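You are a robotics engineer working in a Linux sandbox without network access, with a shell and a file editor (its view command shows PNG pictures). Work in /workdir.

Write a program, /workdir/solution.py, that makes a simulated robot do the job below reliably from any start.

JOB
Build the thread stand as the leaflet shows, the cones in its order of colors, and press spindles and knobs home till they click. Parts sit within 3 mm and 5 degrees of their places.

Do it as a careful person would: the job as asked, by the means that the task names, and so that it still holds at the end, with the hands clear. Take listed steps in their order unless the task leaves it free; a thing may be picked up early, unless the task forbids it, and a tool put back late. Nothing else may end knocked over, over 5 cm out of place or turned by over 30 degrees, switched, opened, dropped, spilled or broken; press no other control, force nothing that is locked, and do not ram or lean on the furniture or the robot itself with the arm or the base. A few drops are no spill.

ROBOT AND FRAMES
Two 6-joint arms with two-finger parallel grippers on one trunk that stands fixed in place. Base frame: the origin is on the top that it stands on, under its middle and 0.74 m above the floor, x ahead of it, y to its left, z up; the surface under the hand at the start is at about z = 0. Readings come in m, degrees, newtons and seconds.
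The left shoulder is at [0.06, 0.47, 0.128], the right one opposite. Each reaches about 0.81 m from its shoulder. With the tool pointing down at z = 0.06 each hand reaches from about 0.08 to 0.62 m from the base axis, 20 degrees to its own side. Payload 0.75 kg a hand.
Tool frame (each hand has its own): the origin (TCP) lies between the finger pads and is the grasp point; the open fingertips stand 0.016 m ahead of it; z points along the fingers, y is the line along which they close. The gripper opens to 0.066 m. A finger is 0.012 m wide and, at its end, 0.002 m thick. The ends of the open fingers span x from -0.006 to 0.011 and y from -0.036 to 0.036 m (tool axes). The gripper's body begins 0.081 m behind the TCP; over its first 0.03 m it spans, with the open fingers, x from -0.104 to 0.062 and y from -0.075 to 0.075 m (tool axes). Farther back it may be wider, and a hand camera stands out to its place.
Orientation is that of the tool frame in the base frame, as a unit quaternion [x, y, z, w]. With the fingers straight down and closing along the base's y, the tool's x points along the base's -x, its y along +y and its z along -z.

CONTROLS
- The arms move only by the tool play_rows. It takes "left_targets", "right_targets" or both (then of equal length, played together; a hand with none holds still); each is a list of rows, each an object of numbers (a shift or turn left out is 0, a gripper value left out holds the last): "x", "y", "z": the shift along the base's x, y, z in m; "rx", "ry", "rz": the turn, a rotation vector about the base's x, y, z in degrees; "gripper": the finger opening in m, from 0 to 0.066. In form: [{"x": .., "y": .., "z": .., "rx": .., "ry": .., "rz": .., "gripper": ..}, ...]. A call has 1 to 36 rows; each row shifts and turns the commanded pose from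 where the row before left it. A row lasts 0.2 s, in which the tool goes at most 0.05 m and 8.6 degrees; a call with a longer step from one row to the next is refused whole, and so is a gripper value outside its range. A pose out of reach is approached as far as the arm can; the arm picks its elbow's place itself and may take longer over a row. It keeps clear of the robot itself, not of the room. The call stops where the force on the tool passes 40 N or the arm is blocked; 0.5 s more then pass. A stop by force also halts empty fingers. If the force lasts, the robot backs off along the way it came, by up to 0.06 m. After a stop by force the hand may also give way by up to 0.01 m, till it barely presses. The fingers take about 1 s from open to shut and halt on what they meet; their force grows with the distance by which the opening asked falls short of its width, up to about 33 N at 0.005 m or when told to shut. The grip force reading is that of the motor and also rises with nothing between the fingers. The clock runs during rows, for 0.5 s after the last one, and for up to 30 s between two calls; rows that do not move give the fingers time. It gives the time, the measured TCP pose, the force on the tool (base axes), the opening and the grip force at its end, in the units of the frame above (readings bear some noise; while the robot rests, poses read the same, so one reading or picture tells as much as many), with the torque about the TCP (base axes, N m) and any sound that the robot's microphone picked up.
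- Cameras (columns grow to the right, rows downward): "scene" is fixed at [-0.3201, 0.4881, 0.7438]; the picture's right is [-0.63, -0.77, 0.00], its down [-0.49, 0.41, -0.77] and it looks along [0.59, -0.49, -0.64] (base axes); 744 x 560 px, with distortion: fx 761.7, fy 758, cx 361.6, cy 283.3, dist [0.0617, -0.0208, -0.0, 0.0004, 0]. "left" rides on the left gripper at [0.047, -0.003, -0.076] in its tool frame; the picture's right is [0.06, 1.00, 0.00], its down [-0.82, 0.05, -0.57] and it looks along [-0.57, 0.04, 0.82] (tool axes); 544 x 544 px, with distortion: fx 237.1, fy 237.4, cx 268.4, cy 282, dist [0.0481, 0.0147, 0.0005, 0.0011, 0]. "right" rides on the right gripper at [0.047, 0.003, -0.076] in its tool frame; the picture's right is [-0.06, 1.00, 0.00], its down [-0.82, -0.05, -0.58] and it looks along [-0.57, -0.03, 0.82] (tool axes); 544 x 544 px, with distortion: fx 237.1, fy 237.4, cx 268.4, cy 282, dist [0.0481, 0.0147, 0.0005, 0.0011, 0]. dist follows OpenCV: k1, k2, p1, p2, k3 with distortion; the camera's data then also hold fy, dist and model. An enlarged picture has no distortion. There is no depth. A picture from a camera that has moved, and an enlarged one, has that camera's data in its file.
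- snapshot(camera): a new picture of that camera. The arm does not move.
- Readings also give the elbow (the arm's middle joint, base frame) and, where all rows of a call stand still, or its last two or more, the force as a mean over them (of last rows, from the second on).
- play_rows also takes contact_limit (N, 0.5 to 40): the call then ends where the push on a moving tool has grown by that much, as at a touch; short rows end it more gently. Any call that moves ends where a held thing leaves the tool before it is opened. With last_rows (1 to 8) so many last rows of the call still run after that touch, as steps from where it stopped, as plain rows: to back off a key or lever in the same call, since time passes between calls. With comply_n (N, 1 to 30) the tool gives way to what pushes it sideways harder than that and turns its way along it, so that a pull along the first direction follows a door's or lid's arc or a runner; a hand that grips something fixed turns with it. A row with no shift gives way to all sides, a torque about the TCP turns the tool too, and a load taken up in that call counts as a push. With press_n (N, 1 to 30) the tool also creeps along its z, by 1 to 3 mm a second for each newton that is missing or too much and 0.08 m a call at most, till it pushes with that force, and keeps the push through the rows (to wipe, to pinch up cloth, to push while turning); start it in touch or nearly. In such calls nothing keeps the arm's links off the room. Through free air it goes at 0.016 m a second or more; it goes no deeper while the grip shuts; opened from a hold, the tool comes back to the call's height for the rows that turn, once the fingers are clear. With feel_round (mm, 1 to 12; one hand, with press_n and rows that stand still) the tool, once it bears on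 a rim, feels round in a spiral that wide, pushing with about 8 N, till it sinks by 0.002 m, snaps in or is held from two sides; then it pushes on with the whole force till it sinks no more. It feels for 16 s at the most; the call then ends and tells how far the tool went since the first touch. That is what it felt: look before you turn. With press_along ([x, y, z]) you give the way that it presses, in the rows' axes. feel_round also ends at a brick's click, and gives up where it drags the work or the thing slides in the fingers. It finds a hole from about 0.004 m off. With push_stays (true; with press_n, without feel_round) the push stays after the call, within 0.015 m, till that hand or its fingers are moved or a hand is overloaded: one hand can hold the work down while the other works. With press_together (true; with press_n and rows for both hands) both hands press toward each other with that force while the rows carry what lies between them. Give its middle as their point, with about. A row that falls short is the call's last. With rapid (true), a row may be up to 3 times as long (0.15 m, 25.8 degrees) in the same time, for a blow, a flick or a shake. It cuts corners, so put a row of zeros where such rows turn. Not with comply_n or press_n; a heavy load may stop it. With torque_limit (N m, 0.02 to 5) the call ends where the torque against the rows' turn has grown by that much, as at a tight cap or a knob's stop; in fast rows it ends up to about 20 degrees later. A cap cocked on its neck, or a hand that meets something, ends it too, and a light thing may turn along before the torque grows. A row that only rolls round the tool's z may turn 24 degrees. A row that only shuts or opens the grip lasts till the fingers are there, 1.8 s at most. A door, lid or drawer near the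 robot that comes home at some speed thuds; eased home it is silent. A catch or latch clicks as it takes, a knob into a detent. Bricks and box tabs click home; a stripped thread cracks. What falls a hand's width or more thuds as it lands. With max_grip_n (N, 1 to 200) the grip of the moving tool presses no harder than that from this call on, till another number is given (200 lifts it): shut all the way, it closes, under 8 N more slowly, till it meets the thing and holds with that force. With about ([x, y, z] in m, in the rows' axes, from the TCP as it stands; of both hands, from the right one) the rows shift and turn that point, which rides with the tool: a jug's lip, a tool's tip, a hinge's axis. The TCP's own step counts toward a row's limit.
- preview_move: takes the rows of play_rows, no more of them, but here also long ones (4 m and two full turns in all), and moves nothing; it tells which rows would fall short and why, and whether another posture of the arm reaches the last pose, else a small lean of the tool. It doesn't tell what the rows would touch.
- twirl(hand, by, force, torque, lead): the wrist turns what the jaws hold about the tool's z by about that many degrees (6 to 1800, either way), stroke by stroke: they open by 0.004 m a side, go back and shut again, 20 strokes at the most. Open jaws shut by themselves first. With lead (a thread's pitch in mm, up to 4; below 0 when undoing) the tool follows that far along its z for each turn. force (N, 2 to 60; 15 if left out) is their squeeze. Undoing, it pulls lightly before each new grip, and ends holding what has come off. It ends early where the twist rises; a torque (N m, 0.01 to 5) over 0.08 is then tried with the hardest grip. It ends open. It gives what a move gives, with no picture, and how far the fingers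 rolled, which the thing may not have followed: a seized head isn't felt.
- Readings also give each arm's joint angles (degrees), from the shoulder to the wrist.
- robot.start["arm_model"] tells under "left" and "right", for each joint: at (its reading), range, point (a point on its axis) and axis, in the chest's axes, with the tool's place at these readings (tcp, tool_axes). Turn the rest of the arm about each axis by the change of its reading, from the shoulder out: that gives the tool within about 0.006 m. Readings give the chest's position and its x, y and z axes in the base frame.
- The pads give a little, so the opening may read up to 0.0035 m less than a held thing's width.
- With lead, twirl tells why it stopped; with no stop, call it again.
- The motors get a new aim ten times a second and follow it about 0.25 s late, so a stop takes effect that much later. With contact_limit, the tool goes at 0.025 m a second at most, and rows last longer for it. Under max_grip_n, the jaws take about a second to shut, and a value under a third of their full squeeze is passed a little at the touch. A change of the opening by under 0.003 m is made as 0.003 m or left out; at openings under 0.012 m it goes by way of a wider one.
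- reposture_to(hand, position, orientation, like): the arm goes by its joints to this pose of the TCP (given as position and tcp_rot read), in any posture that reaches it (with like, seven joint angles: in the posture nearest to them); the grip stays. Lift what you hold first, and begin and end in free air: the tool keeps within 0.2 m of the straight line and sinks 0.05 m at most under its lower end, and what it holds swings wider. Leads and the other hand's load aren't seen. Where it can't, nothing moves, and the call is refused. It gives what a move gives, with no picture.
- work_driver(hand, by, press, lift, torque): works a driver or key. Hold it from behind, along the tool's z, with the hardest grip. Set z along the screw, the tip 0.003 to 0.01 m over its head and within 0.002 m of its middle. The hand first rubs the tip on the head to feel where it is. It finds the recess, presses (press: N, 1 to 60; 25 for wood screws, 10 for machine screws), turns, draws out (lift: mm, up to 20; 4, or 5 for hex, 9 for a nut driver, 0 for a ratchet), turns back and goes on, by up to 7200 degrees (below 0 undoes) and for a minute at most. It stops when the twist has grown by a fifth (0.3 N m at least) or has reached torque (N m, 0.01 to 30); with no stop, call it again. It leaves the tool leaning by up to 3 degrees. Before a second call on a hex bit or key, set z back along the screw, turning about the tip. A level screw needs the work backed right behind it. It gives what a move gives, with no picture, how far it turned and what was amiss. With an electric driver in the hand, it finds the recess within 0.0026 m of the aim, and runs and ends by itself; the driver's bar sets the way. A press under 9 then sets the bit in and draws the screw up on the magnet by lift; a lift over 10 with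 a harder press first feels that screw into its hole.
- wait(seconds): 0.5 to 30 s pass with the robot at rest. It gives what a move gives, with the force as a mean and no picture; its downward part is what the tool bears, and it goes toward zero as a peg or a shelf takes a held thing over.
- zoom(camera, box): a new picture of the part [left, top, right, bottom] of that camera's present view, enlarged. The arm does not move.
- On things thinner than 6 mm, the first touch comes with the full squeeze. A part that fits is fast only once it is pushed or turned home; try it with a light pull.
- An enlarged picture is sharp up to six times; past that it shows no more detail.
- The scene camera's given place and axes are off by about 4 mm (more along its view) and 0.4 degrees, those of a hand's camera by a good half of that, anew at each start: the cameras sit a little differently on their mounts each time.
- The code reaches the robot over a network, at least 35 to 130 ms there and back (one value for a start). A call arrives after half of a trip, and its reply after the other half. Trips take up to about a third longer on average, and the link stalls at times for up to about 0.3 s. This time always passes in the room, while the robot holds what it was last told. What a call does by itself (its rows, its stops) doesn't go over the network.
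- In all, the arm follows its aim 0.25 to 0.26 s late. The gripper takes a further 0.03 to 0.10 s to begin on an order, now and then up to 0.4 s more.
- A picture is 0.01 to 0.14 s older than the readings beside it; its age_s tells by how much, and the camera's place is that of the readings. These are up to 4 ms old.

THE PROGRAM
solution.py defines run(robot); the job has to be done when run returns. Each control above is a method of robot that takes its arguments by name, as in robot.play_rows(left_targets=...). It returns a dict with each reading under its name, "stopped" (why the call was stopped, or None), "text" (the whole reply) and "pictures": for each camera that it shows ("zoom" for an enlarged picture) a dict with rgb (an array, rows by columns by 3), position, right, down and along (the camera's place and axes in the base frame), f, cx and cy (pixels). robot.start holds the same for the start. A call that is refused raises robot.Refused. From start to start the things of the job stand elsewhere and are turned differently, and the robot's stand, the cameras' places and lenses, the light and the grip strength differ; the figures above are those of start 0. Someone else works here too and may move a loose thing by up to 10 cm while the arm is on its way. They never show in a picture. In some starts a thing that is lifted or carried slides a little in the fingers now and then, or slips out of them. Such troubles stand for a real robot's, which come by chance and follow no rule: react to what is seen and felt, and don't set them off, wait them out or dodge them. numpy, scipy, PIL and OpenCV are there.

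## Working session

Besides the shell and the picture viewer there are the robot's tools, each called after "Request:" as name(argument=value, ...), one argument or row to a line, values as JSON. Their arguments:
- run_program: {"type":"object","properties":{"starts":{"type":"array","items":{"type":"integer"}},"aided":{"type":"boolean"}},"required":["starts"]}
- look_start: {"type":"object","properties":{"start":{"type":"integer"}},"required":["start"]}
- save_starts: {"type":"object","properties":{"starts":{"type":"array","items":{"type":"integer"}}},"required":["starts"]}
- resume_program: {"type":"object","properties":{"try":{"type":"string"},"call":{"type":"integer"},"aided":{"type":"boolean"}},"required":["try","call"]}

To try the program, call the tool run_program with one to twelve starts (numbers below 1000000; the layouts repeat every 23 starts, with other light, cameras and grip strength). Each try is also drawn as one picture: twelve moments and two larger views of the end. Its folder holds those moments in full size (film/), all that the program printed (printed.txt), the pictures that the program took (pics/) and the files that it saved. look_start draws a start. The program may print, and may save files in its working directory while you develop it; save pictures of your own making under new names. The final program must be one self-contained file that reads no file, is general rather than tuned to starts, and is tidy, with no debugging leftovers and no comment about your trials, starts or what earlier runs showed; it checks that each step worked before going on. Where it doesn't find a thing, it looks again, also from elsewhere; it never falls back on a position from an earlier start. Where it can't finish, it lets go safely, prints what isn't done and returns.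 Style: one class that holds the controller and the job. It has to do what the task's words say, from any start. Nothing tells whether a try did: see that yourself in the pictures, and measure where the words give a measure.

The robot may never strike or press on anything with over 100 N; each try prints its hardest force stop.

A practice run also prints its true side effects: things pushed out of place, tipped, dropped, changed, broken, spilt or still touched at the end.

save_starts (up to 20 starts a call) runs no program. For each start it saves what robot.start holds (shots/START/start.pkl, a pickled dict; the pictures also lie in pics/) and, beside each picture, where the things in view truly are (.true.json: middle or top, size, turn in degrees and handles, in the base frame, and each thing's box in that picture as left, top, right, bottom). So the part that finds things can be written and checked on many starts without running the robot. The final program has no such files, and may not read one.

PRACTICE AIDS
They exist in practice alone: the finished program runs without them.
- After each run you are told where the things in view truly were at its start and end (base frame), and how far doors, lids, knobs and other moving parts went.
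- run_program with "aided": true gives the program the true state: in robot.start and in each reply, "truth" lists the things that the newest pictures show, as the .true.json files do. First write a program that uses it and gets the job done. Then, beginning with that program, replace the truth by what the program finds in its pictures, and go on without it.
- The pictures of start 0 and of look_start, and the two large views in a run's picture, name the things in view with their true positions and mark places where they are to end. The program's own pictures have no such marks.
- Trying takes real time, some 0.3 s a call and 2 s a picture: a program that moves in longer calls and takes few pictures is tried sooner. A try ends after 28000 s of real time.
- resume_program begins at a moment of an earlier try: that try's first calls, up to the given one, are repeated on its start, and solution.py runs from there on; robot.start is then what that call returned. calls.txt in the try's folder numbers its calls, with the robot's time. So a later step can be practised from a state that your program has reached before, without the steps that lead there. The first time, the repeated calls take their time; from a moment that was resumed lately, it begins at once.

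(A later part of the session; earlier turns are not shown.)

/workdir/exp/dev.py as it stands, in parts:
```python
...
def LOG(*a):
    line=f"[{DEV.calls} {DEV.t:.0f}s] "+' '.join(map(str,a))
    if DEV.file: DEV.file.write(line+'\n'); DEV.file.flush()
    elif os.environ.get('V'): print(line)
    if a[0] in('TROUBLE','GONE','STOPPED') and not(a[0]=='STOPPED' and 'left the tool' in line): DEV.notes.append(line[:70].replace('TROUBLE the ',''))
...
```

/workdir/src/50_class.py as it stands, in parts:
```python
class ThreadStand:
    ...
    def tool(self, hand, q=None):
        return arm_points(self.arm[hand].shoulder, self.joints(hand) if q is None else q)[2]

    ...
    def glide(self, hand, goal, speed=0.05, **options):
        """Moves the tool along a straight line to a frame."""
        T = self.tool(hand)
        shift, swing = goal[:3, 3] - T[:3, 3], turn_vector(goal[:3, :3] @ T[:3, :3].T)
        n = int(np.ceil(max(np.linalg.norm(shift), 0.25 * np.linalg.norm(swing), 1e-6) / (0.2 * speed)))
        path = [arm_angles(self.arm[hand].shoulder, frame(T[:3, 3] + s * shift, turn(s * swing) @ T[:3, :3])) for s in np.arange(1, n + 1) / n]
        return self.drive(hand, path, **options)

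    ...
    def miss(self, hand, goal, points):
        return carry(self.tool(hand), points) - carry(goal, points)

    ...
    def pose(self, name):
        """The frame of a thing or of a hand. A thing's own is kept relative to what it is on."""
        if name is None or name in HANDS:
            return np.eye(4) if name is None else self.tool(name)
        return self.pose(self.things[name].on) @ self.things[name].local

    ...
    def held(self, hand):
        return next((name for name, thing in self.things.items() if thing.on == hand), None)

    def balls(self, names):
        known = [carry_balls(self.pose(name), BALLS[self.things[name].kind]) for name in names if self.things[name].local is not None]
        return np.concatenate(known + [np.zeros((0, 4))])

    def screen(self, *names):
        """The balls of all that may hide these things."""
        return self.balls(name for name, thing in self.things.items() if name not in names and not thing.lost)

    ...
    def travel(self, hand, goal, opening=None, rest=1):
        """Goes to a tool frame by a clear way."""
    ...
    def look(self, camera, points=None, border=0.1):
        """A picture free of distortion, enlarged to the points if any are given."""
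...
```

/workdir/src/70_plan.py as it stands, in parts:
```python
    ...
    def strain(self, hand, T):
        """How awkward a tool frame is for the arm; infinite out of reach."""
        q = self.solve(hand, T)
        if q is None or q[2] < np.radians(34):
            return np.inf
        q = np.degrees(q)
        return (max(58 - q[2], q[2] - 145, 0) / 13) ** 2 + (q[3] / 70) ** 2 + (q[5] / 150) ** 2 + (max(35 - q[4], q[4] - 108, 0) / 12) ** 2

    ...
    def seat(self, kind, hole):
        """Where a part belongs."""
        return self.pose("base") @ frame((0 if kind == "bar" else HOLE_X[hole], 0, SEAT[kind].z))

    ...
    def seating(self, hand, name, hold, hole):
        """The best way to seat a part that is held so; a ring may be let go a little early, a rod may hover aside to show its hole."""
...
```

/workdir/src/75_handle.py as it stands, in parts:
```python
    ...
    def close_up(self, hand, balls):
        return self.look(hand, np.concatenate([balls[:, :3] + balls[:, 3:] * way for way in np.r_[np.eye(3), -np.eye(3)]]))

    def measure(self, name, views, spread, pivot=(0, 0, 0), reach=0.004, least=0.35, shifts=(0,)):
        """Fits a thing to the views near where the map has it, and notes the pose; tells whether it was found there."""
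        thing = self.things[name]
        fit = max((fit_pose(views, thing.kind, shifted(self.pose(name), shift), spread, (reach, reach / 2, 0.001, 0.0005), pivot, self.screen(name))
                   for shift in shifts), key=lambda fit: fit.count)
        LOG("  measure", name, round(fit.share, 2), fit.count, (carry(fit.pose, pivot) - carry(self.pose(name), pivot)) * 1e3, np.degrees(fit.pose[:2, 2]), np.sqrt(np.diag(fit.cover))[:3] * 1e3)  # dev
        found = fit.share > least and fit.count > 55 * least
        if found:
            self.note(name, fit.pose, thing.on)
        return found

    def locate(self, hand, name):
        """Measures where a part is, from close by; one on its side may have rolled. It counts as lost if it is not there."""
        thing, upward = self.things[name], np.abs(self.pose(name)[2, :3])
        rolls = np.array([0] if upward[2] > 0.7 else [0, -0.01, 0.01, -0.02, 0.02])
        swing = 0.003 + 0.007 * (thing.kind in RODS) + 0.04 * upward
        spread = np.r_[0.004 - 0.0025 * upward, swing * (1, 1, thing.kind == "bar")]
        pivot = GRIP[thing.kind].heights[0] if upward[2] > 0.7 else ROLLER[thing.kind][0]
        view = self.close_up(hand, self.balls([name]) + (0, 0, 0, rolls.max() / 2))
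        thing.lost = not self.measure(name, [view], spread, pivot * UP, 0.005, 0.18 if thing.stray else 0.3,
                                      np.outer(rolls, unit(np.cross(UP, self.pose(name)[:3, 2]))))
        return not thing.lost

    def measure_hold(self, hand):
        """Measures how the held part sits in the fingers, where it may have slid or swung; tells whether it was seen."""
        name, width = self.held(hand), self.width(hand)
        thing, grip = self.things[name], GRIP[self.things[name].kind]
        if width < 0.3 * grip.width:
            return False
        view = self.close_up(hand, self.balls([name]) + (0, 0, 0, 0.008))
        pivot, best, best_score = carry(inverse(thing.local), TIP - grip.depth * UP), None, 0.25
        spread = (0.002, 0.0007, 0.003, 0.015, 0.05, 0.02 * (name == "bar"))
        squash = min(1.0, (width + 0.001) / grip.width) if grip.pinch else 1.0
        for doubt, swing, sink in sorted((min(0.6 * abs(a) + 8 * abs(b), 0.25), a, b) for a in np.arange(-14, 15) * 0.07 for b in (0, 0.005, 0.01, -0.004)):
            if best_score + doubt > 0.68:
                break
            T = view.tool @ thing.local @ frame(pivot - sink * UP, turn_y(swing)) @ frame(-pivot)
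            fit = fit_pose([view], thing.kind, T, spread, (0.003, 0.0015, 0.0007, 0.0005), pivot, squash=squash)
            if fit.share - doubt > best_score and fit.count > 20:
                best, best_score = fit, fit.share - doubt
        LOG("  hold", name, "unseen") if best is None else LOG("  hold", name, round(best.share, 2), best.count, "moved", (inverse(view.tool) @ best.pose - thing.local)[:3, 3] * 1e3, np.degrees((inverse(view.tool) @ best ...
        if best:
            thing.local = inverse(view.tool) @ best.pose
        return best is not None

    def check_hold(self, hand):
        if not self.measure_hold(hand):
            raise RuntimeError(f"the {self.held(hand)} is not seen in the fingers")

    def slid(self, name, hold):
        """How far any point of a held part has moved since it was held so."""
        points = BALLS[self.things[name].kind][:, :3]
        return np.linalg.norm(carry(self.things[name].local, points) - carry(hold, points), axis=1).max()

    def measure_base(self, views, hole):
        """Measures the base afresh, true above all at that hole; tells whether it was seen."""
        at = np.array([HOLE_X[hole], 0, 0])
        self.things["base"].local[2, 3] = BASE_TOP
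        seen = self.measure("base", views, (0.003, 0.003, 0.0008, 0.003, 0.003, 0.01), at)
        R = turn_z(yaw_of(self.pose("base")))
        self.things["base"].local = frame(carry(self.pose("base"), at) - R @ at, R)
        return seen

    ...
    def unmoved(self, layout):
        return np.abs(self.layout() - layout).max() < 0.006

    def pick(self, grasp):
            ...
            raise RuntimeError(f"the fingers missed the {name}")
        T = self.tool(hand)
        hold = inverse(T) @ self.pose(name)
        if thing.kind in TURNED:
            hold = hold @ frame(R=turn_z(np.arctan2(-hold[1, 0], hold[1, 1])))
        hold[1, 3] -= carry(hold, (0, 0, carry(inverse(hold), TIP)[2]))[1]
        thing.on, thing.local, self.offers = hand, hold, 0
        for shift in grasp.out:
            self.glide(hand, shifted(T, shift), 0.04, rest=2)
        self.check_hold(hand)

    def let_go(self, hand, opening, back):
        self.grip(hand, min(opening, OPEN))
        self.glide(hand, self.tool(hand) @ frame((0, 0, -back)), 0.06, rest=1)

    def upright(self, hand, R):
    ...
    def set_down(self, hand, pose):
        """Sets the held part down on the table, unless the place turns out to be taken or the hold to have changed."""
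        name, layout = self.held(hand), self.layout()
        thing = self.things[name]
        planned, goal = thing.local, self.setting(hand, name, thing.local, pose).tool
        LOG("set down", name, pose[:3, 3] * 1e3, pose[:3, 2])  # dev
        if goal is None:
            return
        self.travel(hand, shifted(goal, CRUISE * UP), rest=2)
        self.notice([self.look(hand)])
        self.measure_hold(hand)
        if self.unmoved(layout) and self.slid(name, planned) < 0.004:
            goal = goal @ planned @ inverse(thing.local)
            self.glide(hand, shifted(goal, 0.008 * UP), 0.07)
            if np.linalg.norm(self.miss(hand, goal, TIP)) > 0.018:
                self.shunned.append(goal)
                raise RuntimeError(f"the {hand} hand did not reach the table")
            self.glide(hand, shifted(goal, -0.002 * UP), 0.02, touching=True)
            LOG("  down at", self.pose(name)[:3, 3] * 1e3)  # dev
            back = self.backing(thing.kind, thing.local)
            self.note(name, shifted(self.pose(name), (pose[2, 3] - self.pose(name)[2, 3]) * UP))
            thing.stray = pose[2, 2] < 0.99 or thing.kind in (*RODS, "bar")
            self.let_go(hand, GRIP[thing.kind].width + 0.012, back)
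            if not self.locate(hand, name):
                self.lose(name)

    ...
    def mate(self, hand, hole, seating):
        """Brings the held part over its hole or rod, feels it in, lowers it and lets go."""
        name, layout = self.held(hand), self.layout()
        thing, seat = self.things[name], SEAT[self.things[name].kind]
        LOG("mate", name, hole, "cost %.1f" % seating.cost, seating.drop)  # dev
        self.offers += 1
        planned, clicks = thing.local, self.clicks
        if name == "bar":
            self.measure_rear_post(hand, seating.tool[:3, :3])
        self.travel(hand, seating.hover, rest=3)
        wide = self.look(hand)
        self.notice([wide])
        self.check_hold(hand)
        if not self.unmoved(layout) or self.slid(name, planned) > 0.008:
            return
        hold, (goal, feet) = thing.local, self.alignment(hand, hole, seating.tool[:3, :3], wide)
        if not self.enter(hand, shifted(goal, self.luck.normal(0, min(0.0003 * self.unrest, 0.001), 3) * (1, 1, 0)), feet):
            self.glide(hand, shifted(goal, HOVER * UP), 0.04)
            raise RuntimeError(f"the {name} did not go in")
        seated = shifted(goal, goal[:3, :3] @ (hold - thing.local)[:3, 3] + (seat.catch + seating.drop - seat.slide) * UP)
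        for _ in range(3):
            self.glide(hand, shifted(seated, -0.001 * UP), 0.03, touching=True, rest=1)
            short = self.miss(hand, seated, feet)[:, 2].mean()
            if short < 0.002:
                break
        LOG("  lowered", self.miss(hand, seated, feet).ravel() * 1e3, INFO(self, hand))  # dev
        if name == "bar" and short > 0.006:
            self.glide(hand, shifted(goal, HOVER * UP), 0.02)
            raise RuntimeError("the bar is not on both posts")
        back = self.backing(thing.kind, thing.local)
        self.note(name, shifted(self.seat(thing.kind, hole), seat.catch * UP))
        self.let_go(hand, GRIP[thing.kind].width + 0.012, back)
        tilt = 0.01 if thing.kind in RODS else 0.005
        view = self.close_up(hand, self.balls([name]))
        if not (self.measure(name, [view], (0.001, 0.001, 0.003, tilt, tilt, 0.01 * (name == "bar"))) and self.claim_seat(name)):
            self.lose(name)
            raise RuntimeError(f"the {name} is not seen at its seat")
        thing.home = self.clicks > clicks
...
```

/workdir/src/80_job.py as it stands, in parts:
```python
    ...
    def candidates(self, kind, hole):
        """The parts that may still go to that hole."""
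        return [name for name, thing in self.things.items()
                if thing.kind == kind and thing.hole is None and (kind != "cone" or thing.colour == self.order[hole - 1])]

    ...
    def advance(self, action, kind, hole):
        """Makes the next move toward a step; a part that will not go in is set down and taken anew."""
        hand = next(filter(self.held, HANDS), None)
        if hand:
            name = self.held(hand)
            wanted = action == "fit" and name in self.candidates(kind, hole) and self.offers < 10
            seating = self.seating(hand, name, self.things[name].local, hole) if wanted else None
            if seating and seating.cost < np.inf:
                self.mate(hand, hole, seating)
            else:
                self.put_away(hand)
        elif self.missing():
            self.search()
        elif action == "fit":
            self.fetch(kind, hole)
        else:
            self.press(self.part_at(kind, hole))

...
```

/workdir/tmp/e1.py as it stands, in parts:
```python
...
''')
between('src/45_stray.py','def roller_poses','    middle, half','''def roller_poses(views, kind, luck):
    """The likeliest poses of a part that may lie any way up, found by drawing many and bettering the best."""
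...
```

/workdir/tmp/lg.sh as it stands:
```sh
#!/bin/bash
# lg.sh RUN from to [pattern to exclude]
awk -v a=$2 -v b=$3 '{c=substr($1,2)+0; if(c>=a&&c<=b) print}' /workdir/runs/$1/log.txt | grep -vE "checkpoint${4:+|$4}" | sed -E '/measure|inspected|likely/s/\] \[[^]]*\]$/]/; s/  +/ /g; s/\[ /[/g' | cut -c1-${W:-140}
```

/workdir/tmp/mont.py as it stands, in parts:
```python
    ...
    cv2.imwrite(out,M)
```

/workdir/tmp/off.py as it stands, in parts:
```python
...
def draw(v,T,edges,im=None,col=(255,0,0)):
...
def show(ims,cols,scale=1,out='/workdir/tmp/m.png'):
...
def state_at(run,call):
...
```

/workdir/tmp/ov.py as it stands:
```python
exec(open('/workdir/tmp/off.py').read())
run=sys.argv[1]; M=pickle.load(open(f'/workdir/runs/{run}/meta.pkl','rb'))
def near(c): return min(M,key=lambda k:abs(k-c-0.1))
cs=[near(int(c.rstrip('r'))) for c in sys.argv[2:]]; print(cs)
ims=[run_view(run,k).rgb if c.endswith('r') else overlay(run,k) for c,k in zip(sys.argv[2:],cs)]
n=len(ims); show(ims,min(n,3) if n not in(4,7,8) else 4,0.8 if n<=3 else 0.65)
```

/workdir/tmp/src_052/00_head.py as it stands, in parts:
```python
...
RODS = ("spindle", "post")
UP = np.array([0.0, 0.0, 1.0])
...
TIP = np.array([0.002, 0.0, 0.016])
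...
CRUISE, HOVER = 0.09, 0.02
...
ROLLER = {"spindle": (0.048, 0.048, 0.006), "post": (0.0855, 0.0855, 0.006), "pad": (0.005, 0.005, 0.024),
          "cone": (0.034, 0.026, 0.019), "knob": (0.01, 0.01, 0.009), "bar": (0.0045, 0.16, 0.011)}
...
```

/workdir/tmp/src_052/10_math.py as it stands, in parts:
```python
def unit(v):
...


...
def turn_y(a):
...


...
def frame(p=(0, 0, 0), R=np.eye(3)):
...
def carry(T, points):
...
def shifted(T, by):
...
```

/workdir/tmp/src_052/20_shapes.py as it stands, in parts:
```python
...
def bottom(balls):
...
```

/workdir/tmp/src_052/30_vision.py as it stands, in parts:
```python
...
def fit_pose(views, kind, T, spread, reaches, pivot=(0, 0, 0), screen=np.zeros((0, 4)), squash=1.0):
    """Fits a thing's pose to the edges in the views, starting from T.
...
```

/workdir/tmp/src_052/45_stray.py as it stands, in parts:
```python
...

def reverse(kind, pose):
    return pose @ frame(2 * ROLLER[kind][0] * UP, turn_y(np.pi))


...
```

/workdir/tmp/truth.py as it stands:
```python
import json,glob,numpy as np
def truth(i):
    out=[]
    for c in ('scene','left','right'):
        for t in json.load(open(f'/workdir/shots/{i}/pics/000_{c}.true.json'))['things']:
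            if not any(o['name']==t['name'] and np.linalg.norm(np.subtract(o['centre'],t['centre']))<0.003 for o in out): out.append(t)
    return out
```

```bash
cd /workdir; W=260 tmp/lg.sh 056_start79 685 735 "likely" | head -34; echo =====; W=260 tmp/lg.sh 056_start78 685 765 "likely" | head -40
```

```text
[685 1190s] measure post 1 0.88 126 [-0.88 0.21 0.32] [-0.04 0.07]
[689 1195s] at grasp [-0.03 0.4 0.03]
[690 1196s] width 10.6 33.2
[692 1199s] hold post 1 0.39 53 moved [1.79 0.15 -1.43] [-1.54 -0. 1.26] w 10.6
[692 1199s] mate post 1 5 cost 1.7 0
[695 1210s] hold post 1 0.44 60 moved [1.64 -1.12 -0.28] [0.64 0.69 -0.53] w 10.6
[696 1210s] measure base 0.93 38 [0.06 -0.89 -0.11] [-0.01 -0.04]
[713 1233s] try [-1.1 2.4 -2.8] [-0.5 1. -2.9] [-0.1 -1.8 -3.4] [0.1 -3. -3.7] lag 0.0
[716 1239s] lowered [1.45 -1.03 -0.08] F[-7.3 8.2 19.2] w11.9 stop=None
[719 1242s] measure post 1 0.0 0 [0. 0. 0.] [0. 0.]
[719 1242s] TROUBLE the post 1 is not seen at its seat
[723 1254s] inspected post 1 1 0.41 [320.43 -86.83 98.77]
[724 1254s] inspected post 1 1 0.42 [295.28 -142.28 97.8 ]
[725 1254s] inspected post 1 1 0.33 [313.5 -4.87 37.52]
[728 1261s] inspected post 1 2 0.23 [297.14 -142.44 104.66]
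[731 1266s] inspected post 1 1 0.39 [211.82 -3.02 76.27]
[732 1266s] inspected post 1 1 0.23 [215.95 -104.12 98.77]
[733 1266s] inspected post 1 1 0.35 [395.39 -108.48 69.6 ]
=====
[686 1184s] at grasp [-0.58 0.9 -0.48]
[687 1185s] width 10.6 32.8
[689 1188s] hold post 1 0.83 128 moved [-0.77 -0.03 0.06] [0.07 0.26 -0.04] w 10.6
[689 1188s] mate post 1 5 cost 0.0 0
[692 1196s] hold post 1 0.92 142 moved [0.06 0.06 0.01] [-0.05 -0.03 0.03] w 10.6
[693 1196s] measure base 0.93 77 [2.15 0.14 0.27] [0.02 0.03]
[714 1223s] try [-0.2 -0.5 2.8] [-0. -1.9 1.2] [0.1 -0.3 1.9] [-0.1 -1. 1.6] [0.4 -1.6 1.3] [-0.1 0.1 2.1] [0.4 -0.5 0.8] [0.3 -0.7 -0.7] [-0.3 1. -5.2] lag 0.0
[715 1224s] lowered [-0.11 -0.38 -0.56] F[3. -8.7 3.9] w10.6 stop=None
[718 1228s] measure post 1 0.53 85 [-0.36 1.27 2.93] [-2.27 0.97]
[718 1228s] TROUBLE the post 1 is not seen at its seat
[722 1238s] inspected post 1 1 0.91 [216.85 -103.96 93.37]
[725 1243s] inspected post 1 2 0.8 [215.87 -104.47 94.8 ]
[728 1250s] inspected post 1 3 0.81 [216. -104.42 93.86]
[728 1250s] pick post 1 right lean 10 cost 0.2 gape 0.024 [0. 0. 40.]
[730 1260s] measure post 1 0.81 130 [0.84 -0.22 -1.66] [-2.44 1.72]
[734 1265s] at grasp [-0.53 -0.23 -0.84]
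[735 1266s] width 10.7 32.8
[737 1269s] hold post 1 0.81 120 moved [-0.69 0.28 0.71] [0.27 -0.17 -0.05] w 10.7
[737 1269s] mate post 1 5 cost 0.1 0
[740 1272s] hold post 1 0.73 108 moved [-0.03 -0.05 0.07] [0.01 0.02 -0. ] w 10.7
[741 1272s] measure base 0.95 191 [-2.49 -0.11 -0.51] [-0.04 -0.03]
[748 1281s] try [0.2 0.1 1. ] [-0.9 -1.1 -2.6] [-0.5 -1.5 -5.4] lag 0.0
[749 1283s] lowered [0.05 0.31 0.45] F[4.6 6.8 3.3] w10.7 stop=None
[752 1286s] measure post 1 0.78 125 [0.15 -0.08 0.58] [0.31 -0.04]
[752 1286s] pick post 2 left lean 0 cost 0.0 gape 0.024 [0. 0. 40.]
[755 1294s] measure post 2 0.89 140 [2.19 -0.77 1.42] [-0.03 -0.14]
[762 1303s] at grasp [-0.48 0.75 -0.39]
[763 1304s] width 10.6 33.0
[765 1307s] hold post 2 0.67 86 moved [-0.26 -0.35 2.03] [-0.16 0.41 0. ] w 10.6
[765 1307s] mate post 2 0 cost 0.0 0
```

```bash
cd /workdir && W=200 tmp/lg.sh 056_start79 680 686 "likely"; python3 tmp/ov.py 056_start79 692 694 695 696 719 721
```

```text
[682 1177s] measure yellow cone 0.87 130 [0.66 -1.24 -0.02] [-0.06 -0.01]
[682 1177s] pick post 1 left lean 38 cost 4.7 gape 0.024 [0. 0. 40.]
[685 1190s] measure post 1 0.88 126 [-0.88 0.21 0.32] [-0.04 0.07]
[692, 694, 695, 696, 719, 722]
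```

View /workdir/tmp/m.png

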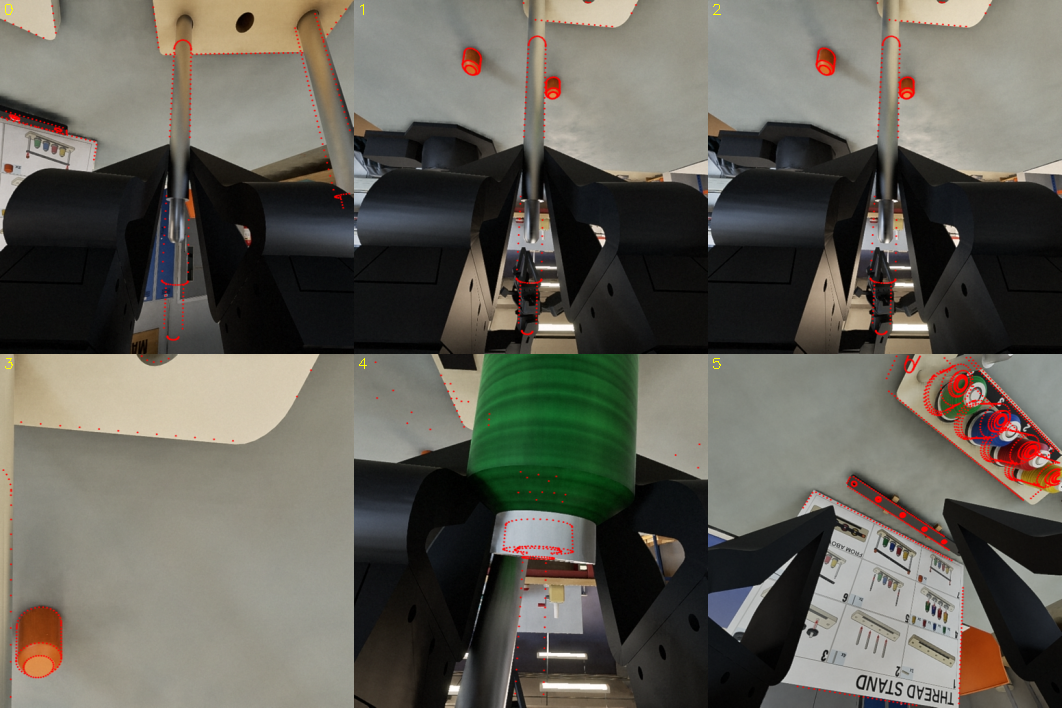

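```bash
cd /workdir && cat > tmp/slides.py <<'E'
import re,glob,numpy as np
def nums(s): return [float(x) for x in re.findall(r'-?\d+\.?\d*(?:e-?\d+)?',s)]
for f in sorted(glob.glob('/workdir/runs/0[3-9][0-9]*/log.txt')):
    if f.split('/')[-2][:3]<'037': continue
    L=open(f).read().splitlines(); inj=False
    for l in L:
        if 'INJECT' in l: inj=True
        if ' pick ' in l: inj=False
        m=re.match(r'\[(\d+) \d+s\] +hold (\w+(?: cone| \d)?) (0\.\d+) (\d+) moved (.*)',l)
        if m and not inj:
            v=nums(m[5]); d=np.linalg.norm(v[:3]); a=np.linalg.norm(v[3:6])
            if (d>4 or a>4 or (m[2].startswith('post') and float(m[3])<0.56)) and not m[2].startswith('pad'): print(f.split('/')[-2],m[1],m[2],m[3],'d',np.round(v[:3]),'a %.0f'%a,'w',v[-1])
E
python3 tmp/slides.py | head -50; W=130 tmp/lg.sh 056_start79 1140 1172 "likely|inspected" | head -20
```

```text
037_start27 167 spindle 3 0.45 d [-41.   1. -10.] a 31 w 10.4
037_start29 593 bar 0.86 d [ 0. -0. -0.] a 6 w 21.1
041_start25 1102 red cone 0.92 d [ 2.  0. 14.] a 1 w 33.4
042_start27 1020 post 2 0.78 d [ 3. -2. -2.] a 2 w 10.8
044_start44 567 post 2 0.62 d [-5.  0. -6.] a 1 w 10.6
045_start47 545 post 1 0.72 d [ 3. -0. 11.] a 1 w 10.5
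045_start47 548 post 1 0.77 d [-3.  0.  3.] a 1 w 10.5
045_start49 188 spindle 4 0.61 d [-42.   1.  -6.] a 31 w 10.5
045_start49 191 spindle 4 0.76 d [42. -0.  7.] a 31 w 10.5
045_start49 437 green cone 0.95 d [ 2. -0.  4.] a 1 w 33.5
046_start67 622 post 2 0.81 d [-5. -0.  3.] a 4 w 10.8
048_start51 637 bar 0.84 d [ 2. -0.  6.] a 1 w 20.7
049_start67 561 spindle 2 0.43 d [-4.  0.  2.] a 2 w 10.6
052_start53 125 spindle 4 0.52 d [ 4. -0. 10.] a 2 w 10.6
052_start53 128 spindle 4 0.58 d [-0.  0.  6.] a 3 w 10.6
053_start69 649 red cone 0.62 d [ 4.  0. -0.] a 1 w 37.7
053_start74 181 spindle 2 0.65 d [-2.  1. 15.] a 18 w 10.6
056_start78 87 spindle 2 0.72 d [-66.   1. -14.] a 42 w 10.6
056_start78 90 spindle 2 0.69 d [58. -1. 17.] a 38 w 10.6
056_start78 93 spindle 2 0.61 d [ 8.  1. -3.] a 4 w 10.6
056_start79 692 post 1 0.39 d [ 2.  0. -1.] a 2 w 10.6
056_start79 695 post 1 0.44 d [ 2. -1. -0.] a 1 w 10.6
056_start79 1292 post 2 0.74 d [ 6.  0. -4.] a 3 w 10.6
056_start79 1322 post 2 0.63 d [ 9. -1. -7.] a 5 w 10.6
056_start79 1325 post 2 0.76 d [-16.   2.  11.] a 8 w 10.6
056_start79 1430 post 2 0.59 d [-1.  0. -4.] a 1 w 10.2
056_start79 1452 post 2 0.65 d [-0.  0.  5.] a 2 w 10.6
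056_start81 453 green cone 0.66 d [ 5. -0. -0.] a 1 w 37.4
056_start84 686 yellow cone 0.65 d [ 4.  0. -0.] a 2 w 37.8
[1145 2188s] pick post 2 left lean 38 cost 6.9 gape 0.024 [0. 0. 40.]
[1147 2194s] measure post 2 0.72 102 [-1.17 1.14 0.75] [-0.08 0.11]
[1150 2198s] at grasp [0.28 -0.16 -0.59]
[1151 2199s] width 10.6 32.6
[1153 2201s] hold post 2 0.84 114 moved [0.51 0.17 0.11] [0.01 -0.1 -0.01] w 10.6
[1153 2201s] mate post 2 5 cost 2.7 0
[1157 2212s] hold post 2 0.72 98 moved [0.34 -0.18 -0.11] [-0.09 0.12 0.07] w 10.6
[1158 2212s] measure base 0.0 0 [0. 0. 0.] [0. 0.]
[1158 2212s] TROUBLE the base is not where it was
[1160 2214s] hold post 2 0.71 97 moved [-0.02 -0. 0. ] [-0. 0. 0.] w 10.6
[1160 2214s] mate post 2 5 cost 2.7 0
[1163 2216s] hold post 2 0.71 97 moved [-0. -0.01 0.07] [0.05 -0. -0.04] w 10.6
[1164 2216s] measure base 0.0 0 [0. 0. 0.] [0. 0.]
[1164 2216s] TROUBLE the base is not where it was
[1166 2219s] hold post 2 0.7 95 moved [0.01 -0.01 0. ] [0. 0.01 -0. ] w 10.6
[1166 2219s] mate post 2 5 cost 3.0 0
[1169 2222s] hold post 2 0.74 100 moved [0.01 0. -0.06] [-0.04 -0. 0.03] w 10.6
[1170 2222s] measure base 0.0 0 [0. 0. 0.] [0. 0.]
[1170 2222s] TROUBLE the base is not where it was
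[1172 2226s] hold post 2 0.74 100 moved [-0.01 -0.01 -0.05] [-0.02 0.01 0.02] w 10.6
```

```bash
cd /workdir && cat > tmp/a.py <<'E'
exec(open('/workdir/tmp/off.py').read())
ims=[]
for run,c,n in (('045_start49',188,'spindle 4'),('056_start78',87,'spindle 2'),('056_start78',90,'spindle 2'),('056_start78',93,'spindle 2'),('053_start74',181,'spindle 2'),('045_start47',545,'post 1')):
    s,v=state_at(run,c); im=v.rgb.copy(); hand=v.camera
    draw(v,v.tool@s.things[n].local,s.things[n].kind,im,(255,0,0))
    s.close_up=lambda *a:v; os.environ['V']='1'; s.measure_hold(hand)
    draw(v,v.tool@s.things[n].local,s.things[n].kind,im,(0,255,0)); ims.append(im)
show(ims,3,0.8)
E
python3 tmp/a.py
```

```text
[0 0s]   hold spindle 4 0.61 55 moved [-41.63   1.27  -6.07] [29.45 -0.57  8.26] w 10.5
[0 0s]   hold spindle 2 0.72 76 moved [-65.74   0.96 -13.76] [41.1  -0.6   8.36] w 10.6
[0 0s]   hold spindle 2 0.69 34 moved [57.91 -1.03 17.3 ] [-37.37   0.56  -8.89] w 10.6
[0 0s]   hold spindle 2 0.61 59 moved [ 7.77  1.14 -3.06] [-3.87 -0.66  0.55] w 10.6
[0 0s]   hold spindle 2 0.65 60 moved [-2.48  0.62 15.46] [  3.08  -0.45 -18.12] w 10.6
[0 0s]   hold post 1 0.72 94 moved [ 2.87 -0.02 10.57] [-0.93 -0.27  0.01] w 10.5
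```

View /workdir/tmp/m.png

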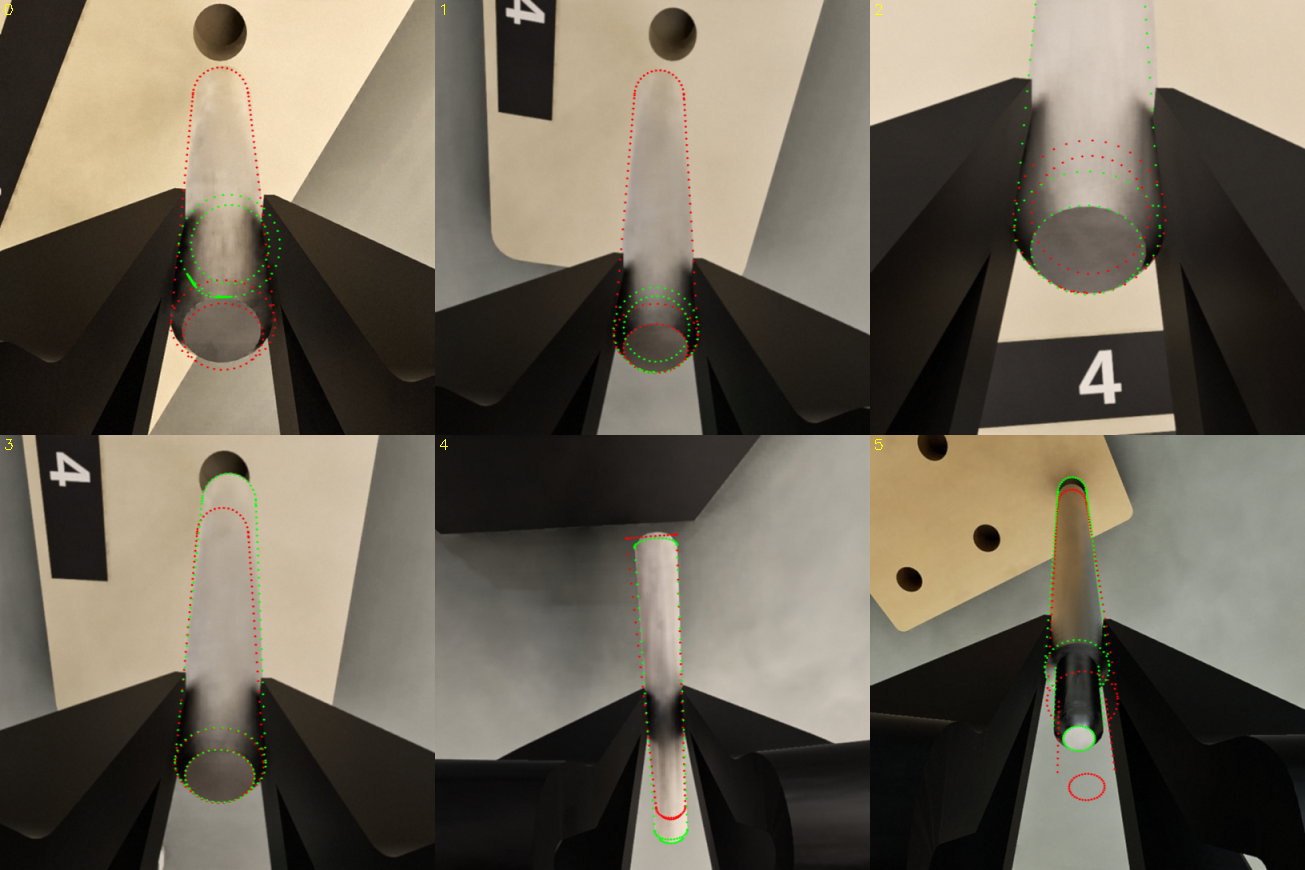

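```bash
cd /workdir && W=140 tmp/lg.sh 056_start79 1205 1500 "likely|inspected|hold|width|at grasp|measure post|measure base 0.0" | awk '{k=$3$4$5; if(k!=p) print; p=k}' | head -48
```

```text
[1206 2268s] TROUBLE the base is not where it was
[1208 2272s] mate post 2 5 cost 4.1 0
[1212 2280s] measure base 0.12 10 [0.21 -3.78 -0.11] [0.02 -0.01]
[1212 2280s] TROUBLE the base is not where it was
[1214 2284s] set down post 2 [50. 110. 0.] [0. 0. 1.]
[1216 2292s] spotted base [281.49 -1.32 20.88] 0.68 122
[1217 2292s] set down post 2 [100. 170. 0.] [0. 0. 1.]
[1222 2306s] down at [99.76 168.16 -0.12]
[1225 2310s] pick post 2 right lean 30 cost 6.5 gape 0.024 [0. 0. 40.]
[1239 2339s] mate post 2 5 cost 3.2 0
[1244 2348s] measure base 0.57 121 [0.85 1.62 -0. ] [0.04 -0.03]
[1289 2407s] try [0.4 -0.3 1.2] [0.8 0.8 0. ] [1.6 1.6 -0.1] [0.2 1.1 2.3] [0.5 1.7 0. ] [0.4 0.2 1.7] [1.9 1. -0. ] [-0. 0.7 1.6] [0.2 -0.1
[1290 2408s] TROUBLE the post 2 did not go in
[1292 2410s] mate post 2 5 cost 3.7 0
[1296 2415s] measure base 0.58 111 [0.08 2.02 -0.18] [0.05 -0.02]
[1319 2445s] try [-0.3 0.7 2. ] [0.3 -0.2 1. ] [2.2 1.6 0.4] [0.6 0.4 2.1] [1.5 0.1 0.5] [0.2 0.8 3.2] [-0. 0.8 0.7] [1.5 1.8 0.4] [-0.2 0.1
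[1320 2447s] TROUBLE the post 2 did not go in
[1322 2448s] mate post 2 5 cost 4.1 0
[1329 2458s] measure base 0.55 125 [-0.11 -0.08 -0.5 ] [0.01 -0.03]
[1374 2516s] try [-0.1 0.6 1.7] [-0.6 1.4 0.5] [-0.2 1.2 0. ] [0.8 2.4 0.1] [0.9 0.8 2.3] [1.4 1. 0.2] [0.5 0.4 1.7] [-0.6 1.5 0.1] [0.2 0.6
[1375 2518s] lowered [-3.24 -1.42 -2.88] F[0.1 0.4 4.7] w10.6 stop=None
[1378 2521s] TROUBLE the post 2 is not seen at its seat
[1418 2611s] pick post 2 right lean 90 cost 24.5 stop [57.25 -284.05 6. ] [0.5 0.87 0. ] gape 0.024 [0. 0. 80.]
[1430 2641s] set down post 2 [57.25 -284.05 6. ] [0.5 0.87 0. ]
[1436 2656s] down at [142.07 -234.19 15.13]
[1439 2660s] pick post 2 right lean 90 cost 23.3 stop [57.25 -234.05 6. ] [0.5 0.87 0. ] gape 0.024 [0. 0. 40.]
[1452 2684s] set down post 2 [57.25 -234.05 6. ] [0.5 0.87 0. ]
[1457 2693s] down at [57.08 -233.7 7.73]
[1460 2696s] pick post 2 right lean 54 cost 14.2 gape 0.024 [0. 0. 40.]
[1478 2726s] mate post 2 5 cost 5.3 0
[1483 2736s] measure base 0.22 32 [0.78 1.74 0.46] [0.05 -0.02]
[1483 2736s] TROUBLE the base is not where it was
[1485 2738s] mate post 2 5 cost 5.0 0
[1487 2747s] spotted base [281.89 7.69 20.46] 0.69 97
[1488 2747s] set down post 2 [185.5 -160. 6. ] [-1. 0. 0.]
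[1494 2766s] down at [185.02 -162.02 7.35]
[1500 2779s] GAVE UP: [('fit', 'post', 5), ('fit', 'post', 0)]
```

```bash
cd /workdir && W=170 tmp/lg.sh 056_start84 405 450 "likely|inspected" | head -30;  W=170 tmp/lg.sh 056_start80 700 735 "likely|inspected" | head -12
```

```text
[407 647s] pick green cone left lean 95 cost 20.6 stop [103.07 -20.68 22.28] [0.5 -0.86 -0.09] gape 0.056 [0. 0. 40.]
[410 667s] measure green cone 0.65 122 [0.36 -0.39 -0.66] [-29.65 48.85]
[413 669s] measure green cone 0.73 127 [0.05 -0.34 0.12] [-29.65 48.85]
[417 674s] at grasp [-0.35 -0.1 -0.85]
[418 675s] width 38.4 33.2
[420 678s] hold green cone unseen
[420 678s] TROUBLE the green cone is not seen in the fingers
[422 682s] hold green cone unseen
[423 686s] set down green cone [103.07 89.32 22.28] [0.5 -0.86 -0.09]
[427 696s] hold green cone unseen
[428 701s] TROUBLE the left hand did not reach the table
[430 702s] hold green cone unseen
[431 706s] set down green cone [83.07 179.32 22.28] [0.5 -0.86 -0.09]
[434 709s] hold green cone unseen
[436 716s] STOPPED stopped in row 6 (left hand): the force on the tool passed its limit a
[436 716s] down at [83.28 173.45 39.05]
[439 719s] measure green cone 0.3 55 [0.38 -0.99 -2.68] [30.18 -48.53]
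[439 719s] pick green cone right lean 55 cost 7.6 gape 0.056 [0. 0. 40.]
[442 731s] measure green cone 0.66 139 [-2. 3.54 2.58] [30.44 -48.32]
[445 734s] measure green cone 0.7 143 [0.11 0.1 -0.2 ] [30.45 -48.27]
[449 739s] at grasp [-0.45 -0.72 0.1 ]
[450 741s] width 38.800000000000004 33.2
[702 1122s] pick bar left lean 35 cost 13.5 gape 0.028999999999999998 [0. 0. 40.]
[705 1137s] measure bar 0.67 148 [2.53 -1.72 -3.57] [0.69 1.03]
[708 1139s] measure bar 0.72 144 [-0.04 -0.43 -0.64] [0.67 0.52]
[715 1148s] at grasp [4.42 2.25 5.01]
[716 1149s] TROUBLE the left hand did not reach the bar
[716 1149s] pick bar left lean 35 cost 12.8 gape 0.028999999999999998 [0. 0. 40.]
[718 1152s] measure bar 0.96 212 [-1.98 3.04 0.76] [0.65 -0.06]
[721 1154s] measure bar 0.9 178 [0.32 0.46 0.37] [0.64 -0.22]
[727 1161s] at grasp [0.01 0.6 0.3 ]
[728 1162s] width 21.2 33.0
[730 1164s] hold bar 0.86 155 moved [-0.27 0.41 0.38] [0.21 -0.2 -0.14] w 21.2
[730 1164s] mate bar 0 cost 0.6 0
```

```bash
cd /workdir && python3 - <<'E'
def rep(f,a,b):
    s=open('src/'+f).read(); assert s.count(a)==1,(f,a,s.count(a)); open('src/'+f,'w').write(s.replace(a,b))
rep('75_handle.py','''        """Fits a thing to the views near where the map has it, and notes the pose; tells whether it was found there."""
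        thing = self.things[name]
        fit = max((fit_pose(views, thing.kind, shifted(self.pose(name), shift), spread, (reach, reach / 2, 0.001, 0.0005), pivot, self.screen(name))
                   for shift in shifts), key=lambda fit: fit.count)
''','''        """Fits a thing to the views near where the map has it, or at one of the shifts from there if that fits clearly better.

        Notes the pose, and tells whether the thing was found."""
        thing = self.things[name]
        fit, *others = (fit_pose(views, thing.kind, shifted(self.pose(name), shift), spread, (reach, reach / 2, 0.001, 0.0005), pivot, self.screen(name))
                        for shift in (0, *shifts))
        fit = max((other for other in others if other.count > fit.count + 8 and other.share > fit.share + 0.1), key=lambda other: other.count, default=fit)
''')
rep('75_handle.py',"least=0.35, shifts=(0,)):","least=0.35, shifts=()):")
rep('75_handle.py','''        rolls = np.array([0] if upward[2] > 0.7 else [0, -0.01, 0.01, -0.02, 0.02])
''','''        rolls = np.outer((-0.02, -0.01, 0.01, 0.02), unit(np.cross(UP, self.pose(name)[:3, 2]))) if upward[2] < 0.7 else ()
''')
rep('75_handle.py','''        view = self.close_up(hand, self.balls([name]) + (0, 0, 0, rolls.max() / 2))
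        thing.lost = not self.measure(name, [view], spread, pivot * UP, 0.005, 0.18 if thing.stray else 0.3,
                                      np.outer(rolls, unit(np.cross(UP, self.pose(name)[:3, 2]))))
''','''        view = self.close_up(hand, self.balls([name]) + (0, 0, 0, 0.01 * (upward[2] < 0.7)))
        thing.lost = not self.measure(name, [view], spread, pivot * UP, 0.005, 0.18 if thing.stray else 0.3, rolls)
''')
rep('75_handle.py','''        for doubt, swing, sink in sorted((min(0.6 * abs(a) + 8 * abs(b), 0.25), a, b) for a in np.arange(-14, 15) * 0.07 for b in (0, 0.005, 0.01, -0.004)):
            if best_score + doubt > 0.68:
                break
            T = view.tool @ thing.local @ frame(pivot - sink * UP, turn_y(swing)) @ frame(-pivot)
''','''        for doubt, T in hold_changes(thing.kind, view.tool @ thing.local, pivot):
            if best_score + doubt > 0.68:
                break
''')
rep('75_handle.py','''        seen = self.measure("base", views, (0.003, 0.003, 0.0008, 0.003, 0.003, 0.01), at)
''','''        slides = np.outer((-0.03, -0.02, -0.01, 0.01, 0.02, 0.03), self.pose("base")[:3, 0])
        seen = self.measure("base", views, (0.003, 0.003, 0.0008, 0.003, 0.003, 0.01), at, shifts=slides)
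''')
rep('45_stray.py','''def reverse(kind, pose):''','''def hold_changes(kind, pose, pivot):
    """Poses to which a held part may have slid, or swung about the pivot, each with a doubt, the likeliest first; it hardly swings uphill."""
    middle, length = ROLLER[kind][0] * UP, 2 * ROLLER[kind][0]
    sinks = np.arange(-3, (length - pivot[2]) / 0.005 + 1) * 0.005 if kind in RODS else (-0.004, 0, 0.005, 0.01, 0.015)
    changes = []
    for swing in np.arange(-14, 15) * 0.07:
        swung = pose @ frame(pivot, turn_y(swing)) @ frame(-pivot)
        doubt = min(0.6 * abs(swing), 0.25) + 40 * max((carry(swung, middle) - carry(pose, middle))[2], 0)
        changes += [(doubt + min(8 * abs(sink), 0.12), swung @ frame(-sink * UP)) for sink in sinks]
    return sorted(changes, key=lambda change: change[0])


def reverse(kind, pose):''')
rep('75_handle.py','''            self.glide(hand, shifted(T, shift), 0.04, rest=2)
        self.check_hold(hand)
''','''            self.glide(hand, shifted(T, shift), 0.04, rest=2)
        planned = bottom(self.balls([name]))
        self.check_hold(hand)
        sunk = planned - bottom(self.balls([name]))
        if sunk > 0.008:
            self.glide(hand, shifted(self.tool(hand), sunk * UP), 0.04)
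''')
rep('75_handle.py','''        self.measure_hold(hand)
        if self.unmoved(layout) and''','''        seen = self.measure_hold(hand)
        if self.unmoved(layout) and''')
rep('75_handle.py',"self.glide(hand, shifted(goal, 0.008 * UP), 0.07)\n            if np.linalg.norm(self.miss(hand, goal, TIP)) > 0.018:",
"self.glide(hand, shifted(goal, 0.008 * UP), 0.07 if seen else 0.02, touching=not seen)\n            if seen and np.linalg.norm(self.miss(hand, goal, TIP)) > 0.018:")
rep('75_handle.py','''        self.travel(hand, seating.hover, rest=3)
        wide = self.look(hand)
''','''        high = shifted(seating.hover, 0.04 * UP)
        if thing.kind == "post" and self.strain(hand, high) < 20:
            self.travel(hand, high, rest=2)
            self.check_hold(hand)
            if self.slid(name, planned) > 0.008:
                return
        self.travel(hand, seating.hover, rest=3)
        wide = self.look(hand)
''')
rep('75_handle.py','''        if name == "bar" and short > 0.006:
            self.glide(hand, shifted(goal, HOVER * UP), 0.02)
            raise RuntimeError("the bar is not on both posts")
''','''        if thing.kind in RODS and self.clicks == clicks and self.measure_hold(hand):
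            short = self.pose(name)[2, 3] - self.seat(thing.kind, hole)[2, 3]
            LOG("  foot short", round(short * 1e3, 1))  # dev
        if short > {"bar": 0.006, "spindle": 0.011, "post": 0.011}.get(thing.kind, np.inf):
            self.glide(hand, shifted(goal, HOVER * UP), 0.02)
            raise RuntimeError(f"the {name} did not go down")
''')
rep('80_job.py','''wanted = action == "fit" and name in self.candidates(kind, hole) and self.offers < 10''','''wanted = action == "fit" and name in self.candidates(kind, hole) and self.offers < 10 and not self.things["base"].lost''')
E
cat > tmp/t_hold.py <<'E'
exec(open('/workdir/tmp/off.py').read())
from multiprocessing import Pool
def nums(s): return [float(x) for x in re.findall(r'-?\d+\.?\d*(?:e-?\d+)?',s)]
def job(run):
    out=[]; n=0
    for l in open(f'/workdir/runs/{run}/log.txt'):
        m=re.match(r'\[(\d+) \d+s\] +hold (\w+(?: cone| \d)?) (unseen|(0\.\d+) (\d+) moved (.*))',l)
        if not m or not re.match(sys.argv[1],m[2]): continue
        s,v=state_at(run,int(m[1])); hand=v.camera; name=m[2]
        if s.held(hand)!=name: continue
        s.close_up=lambda *a:v; old=s.things[name].local; t=time.time(); L=[]
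        globals()['LOG']=lambda *a:L.append(a)
        ok=s.measure_hold(hand); d=(s.things[name].local-old); n+=1
        was=None if m[3]=='unseen' else np.array(nums(m[6])[:3])
        if ok!=(was is not None) or (ok and np.linalg.norm(d[:3,3]*1e3-was)>1.0): out.append(f"{run} {m[1]} {name} old {m[4]} {was} new {L[-1][2]} {d[:3,3]*1e3} {np.degrees(d[:3,2])} {time.time()-t:.1f}s")
    return n,out
runs=[r.split('/')[-1] for p in sys.argv[2:] for r in sorted(glob.glob(f'/workdir/runs/{p}*'))]
with Pool(os.cpu_count()) as P: R=P.map(job,runs,1)
print(sum(n for n,_ in R)); print('\n'.join(l for _,o in R for l in o))
E
nproc; time python3 tmp/t_hold.py . 045 052 053 056 | cut -c1-150 | head -50
```

```text
2
2110
045_start47 284 pad 3 old 0.6 [-0.27  0.29  0.05] new 0.51 [-2.62  0.09  3.38] [ 1.83 -0.03  0.04] 0.6s
045_start49 188 spindle 4 old 0.61 [-41.63   1.27  -6.07] new 0.34 [1.26 0.87 0.98] [-0.62 -0.62 -0.  ] 0.9s
045_start49 191 spindle 4 old 0.76 [42.02 -0.48  7.31] new 0.41 [ 0.38  0.3  -0.53] [-0.09  0.14 -0.05] 0.7s
045_start49 560 post 2 old 0.76 [ 0.42 -0.76  2.42] new 0.81 [ 0.32 -0.72 -0.37] [-0.04  0.74  0.05] 0.0s
045_start49 564 post 2 old 0.78 [ 0.08  0.2  -1.64] new 0.8 [-0.05  0.22 -3.26] [-1.38 -0.15  1.41] 0.0s
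045_start49 576 post 2 old 0.76 [ 0.24  1.09 -0.54] new 0.8 [ 0.16  1.1  -1.88] [-0.64 -0.89  0.67] 0.0s
045_start49 579 post 2 old 0.66 [-0.19 -0.02  0.26] new 0.74 [-0.25 -0.03 -0.9 ] [-0.15  0.06  0.16] 0.0s
045_start50 552 post 1 old 0.7 [ 0.28 -0.02  1.47] new 0.74 [0.16 0.   0.24] [ 0.03 -0.01 -0.03] 0.0s
045_start51 474 post 1 old 0.79 [ 0.34 -0.17  0.08] new 0.79 [ 0.27 -0.18 -1.06] [ 0.2   0.14 -0.07] 0.0s
045_start64 509 post 1 old 0.73 [ 0.9  -0.11  1.84] new 0.76 [ 0.79 -0.1   0.47] [ 0.29  0.05 -0.23] 0.0s
045_start67 573 post 2 old 0.68 [-0.88 -0.24  0.48] new 0.69 [-0.98 -0.33 -1.52] [-0.32  0.45  0.26] 0.0s
045_start67 577 post 2 old 0.74 [ 0.19  0.21 -0.09] new 0.77 [ 0.08  0.18 -1.24] [-0.69 -0.09  0.54] 0.0s
045_start67 597 post 2 old 0.72 [-0.09  0.22  0.15] new 0.78 [-0.2  0.2 -1. ] [-0.05 -0.14  0.04] 0.0s
045_start67 600 post 2 old 0.72 [0.03 0.   0.15] new 0.8 [-0.07 -0.02 -1.36] [-0.34  0.02  0.27] 0.0s
045_start67 614 post 2 old 0.8 [-0.05  0.05  0.25] new 0.79 [-0.14  0.02 -1.33] [-0.4  -0.02  0.31] 0.0s
045_start67 617 post 2 old 0.78 [-0.04  0.02 -0.14] new 0.83 [-0.13 -0.01 -1.52] [-0.58  0.01  0.45] 0.0s
045_start67 629 post 2 old 0.74 [ 0.05 -0.01  0.15] new 0.75 [-0.05 -0.04 -1.48] [-0.5   0.03  0.39] 0.0s
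045_start67 632 post 2 old 0.76 [-0.01  0.01 -0.03] new 0.81 [-0.1  -0.02 -1.62] [-0.65  0.02  0.51] 0.0s
045_start67 651 post 2 old 0.77 [ 0.05  0.03 -0.28] new 0.8 [-0.05 -0.02 -1.67] [-0.66  0.02  0.52] 0.0s
045_start67 654 post 2 old 0.73 [ 0.01 -0.    0.24] new 0.78 [-0.09 -0.03 -1.37] [-0.41  0.02  0.32] 0.0s
045_start67 670 post 2 old 0.72 [-0.14 -0.02  0.08] new 0.72 [-0.24 -0.05 -1.48] [-0.56  0.02  0.44] 0.0s
045_start67 673 post 2 old 0.73 [ 0.   0.  -0.1] new 0.8 [-0.09 -0.03 -1.5 ] [-0.52  0.01  0.41] 0.0s
045_start68 619 post 1 old 0.63 [-2.14  0.15 -2.91] new 0.57 [-2.33  0.25 -1.71] [ 1.22 -0.1  -0.02] 0.2s
052_start53 125 spindle 4 old 0.52 [ 4.41 -0.33  9.59] new 0.8 [ 3.9  -0.23 15.03] [ 1.26  0.15 -0.43] 0.3s
056_start78 87 spindle 2 old 0.72 [-65.74   0.96 -13.76] new 0.44 [-1.6   0.64  0.83] [ 0.77 -0.42 -0.14] 0.9s
056_start78 90 spindle 2 old 0.69 [57.91 -1.03 17.3 ] new unseen [0. 0. 0.] [0. 0. 0.] 1.5s
056_start79 692 post 1 old 0.39 [ 1.79  0.15 -1.43] new 0.66 [23.29  0.26 29.8 ] [ 0.31 -0.17 -0.24] 0.6s
056_start79 695 post 1 old 0.44 [ 1.64 -1.12 -0.28] new 0.76 [26.07 -1.72 27.15] [-0.45  0.7   0.39] 0.2s
real	3m14.950s
user	5m50.168s
sys	0m7.157s
```

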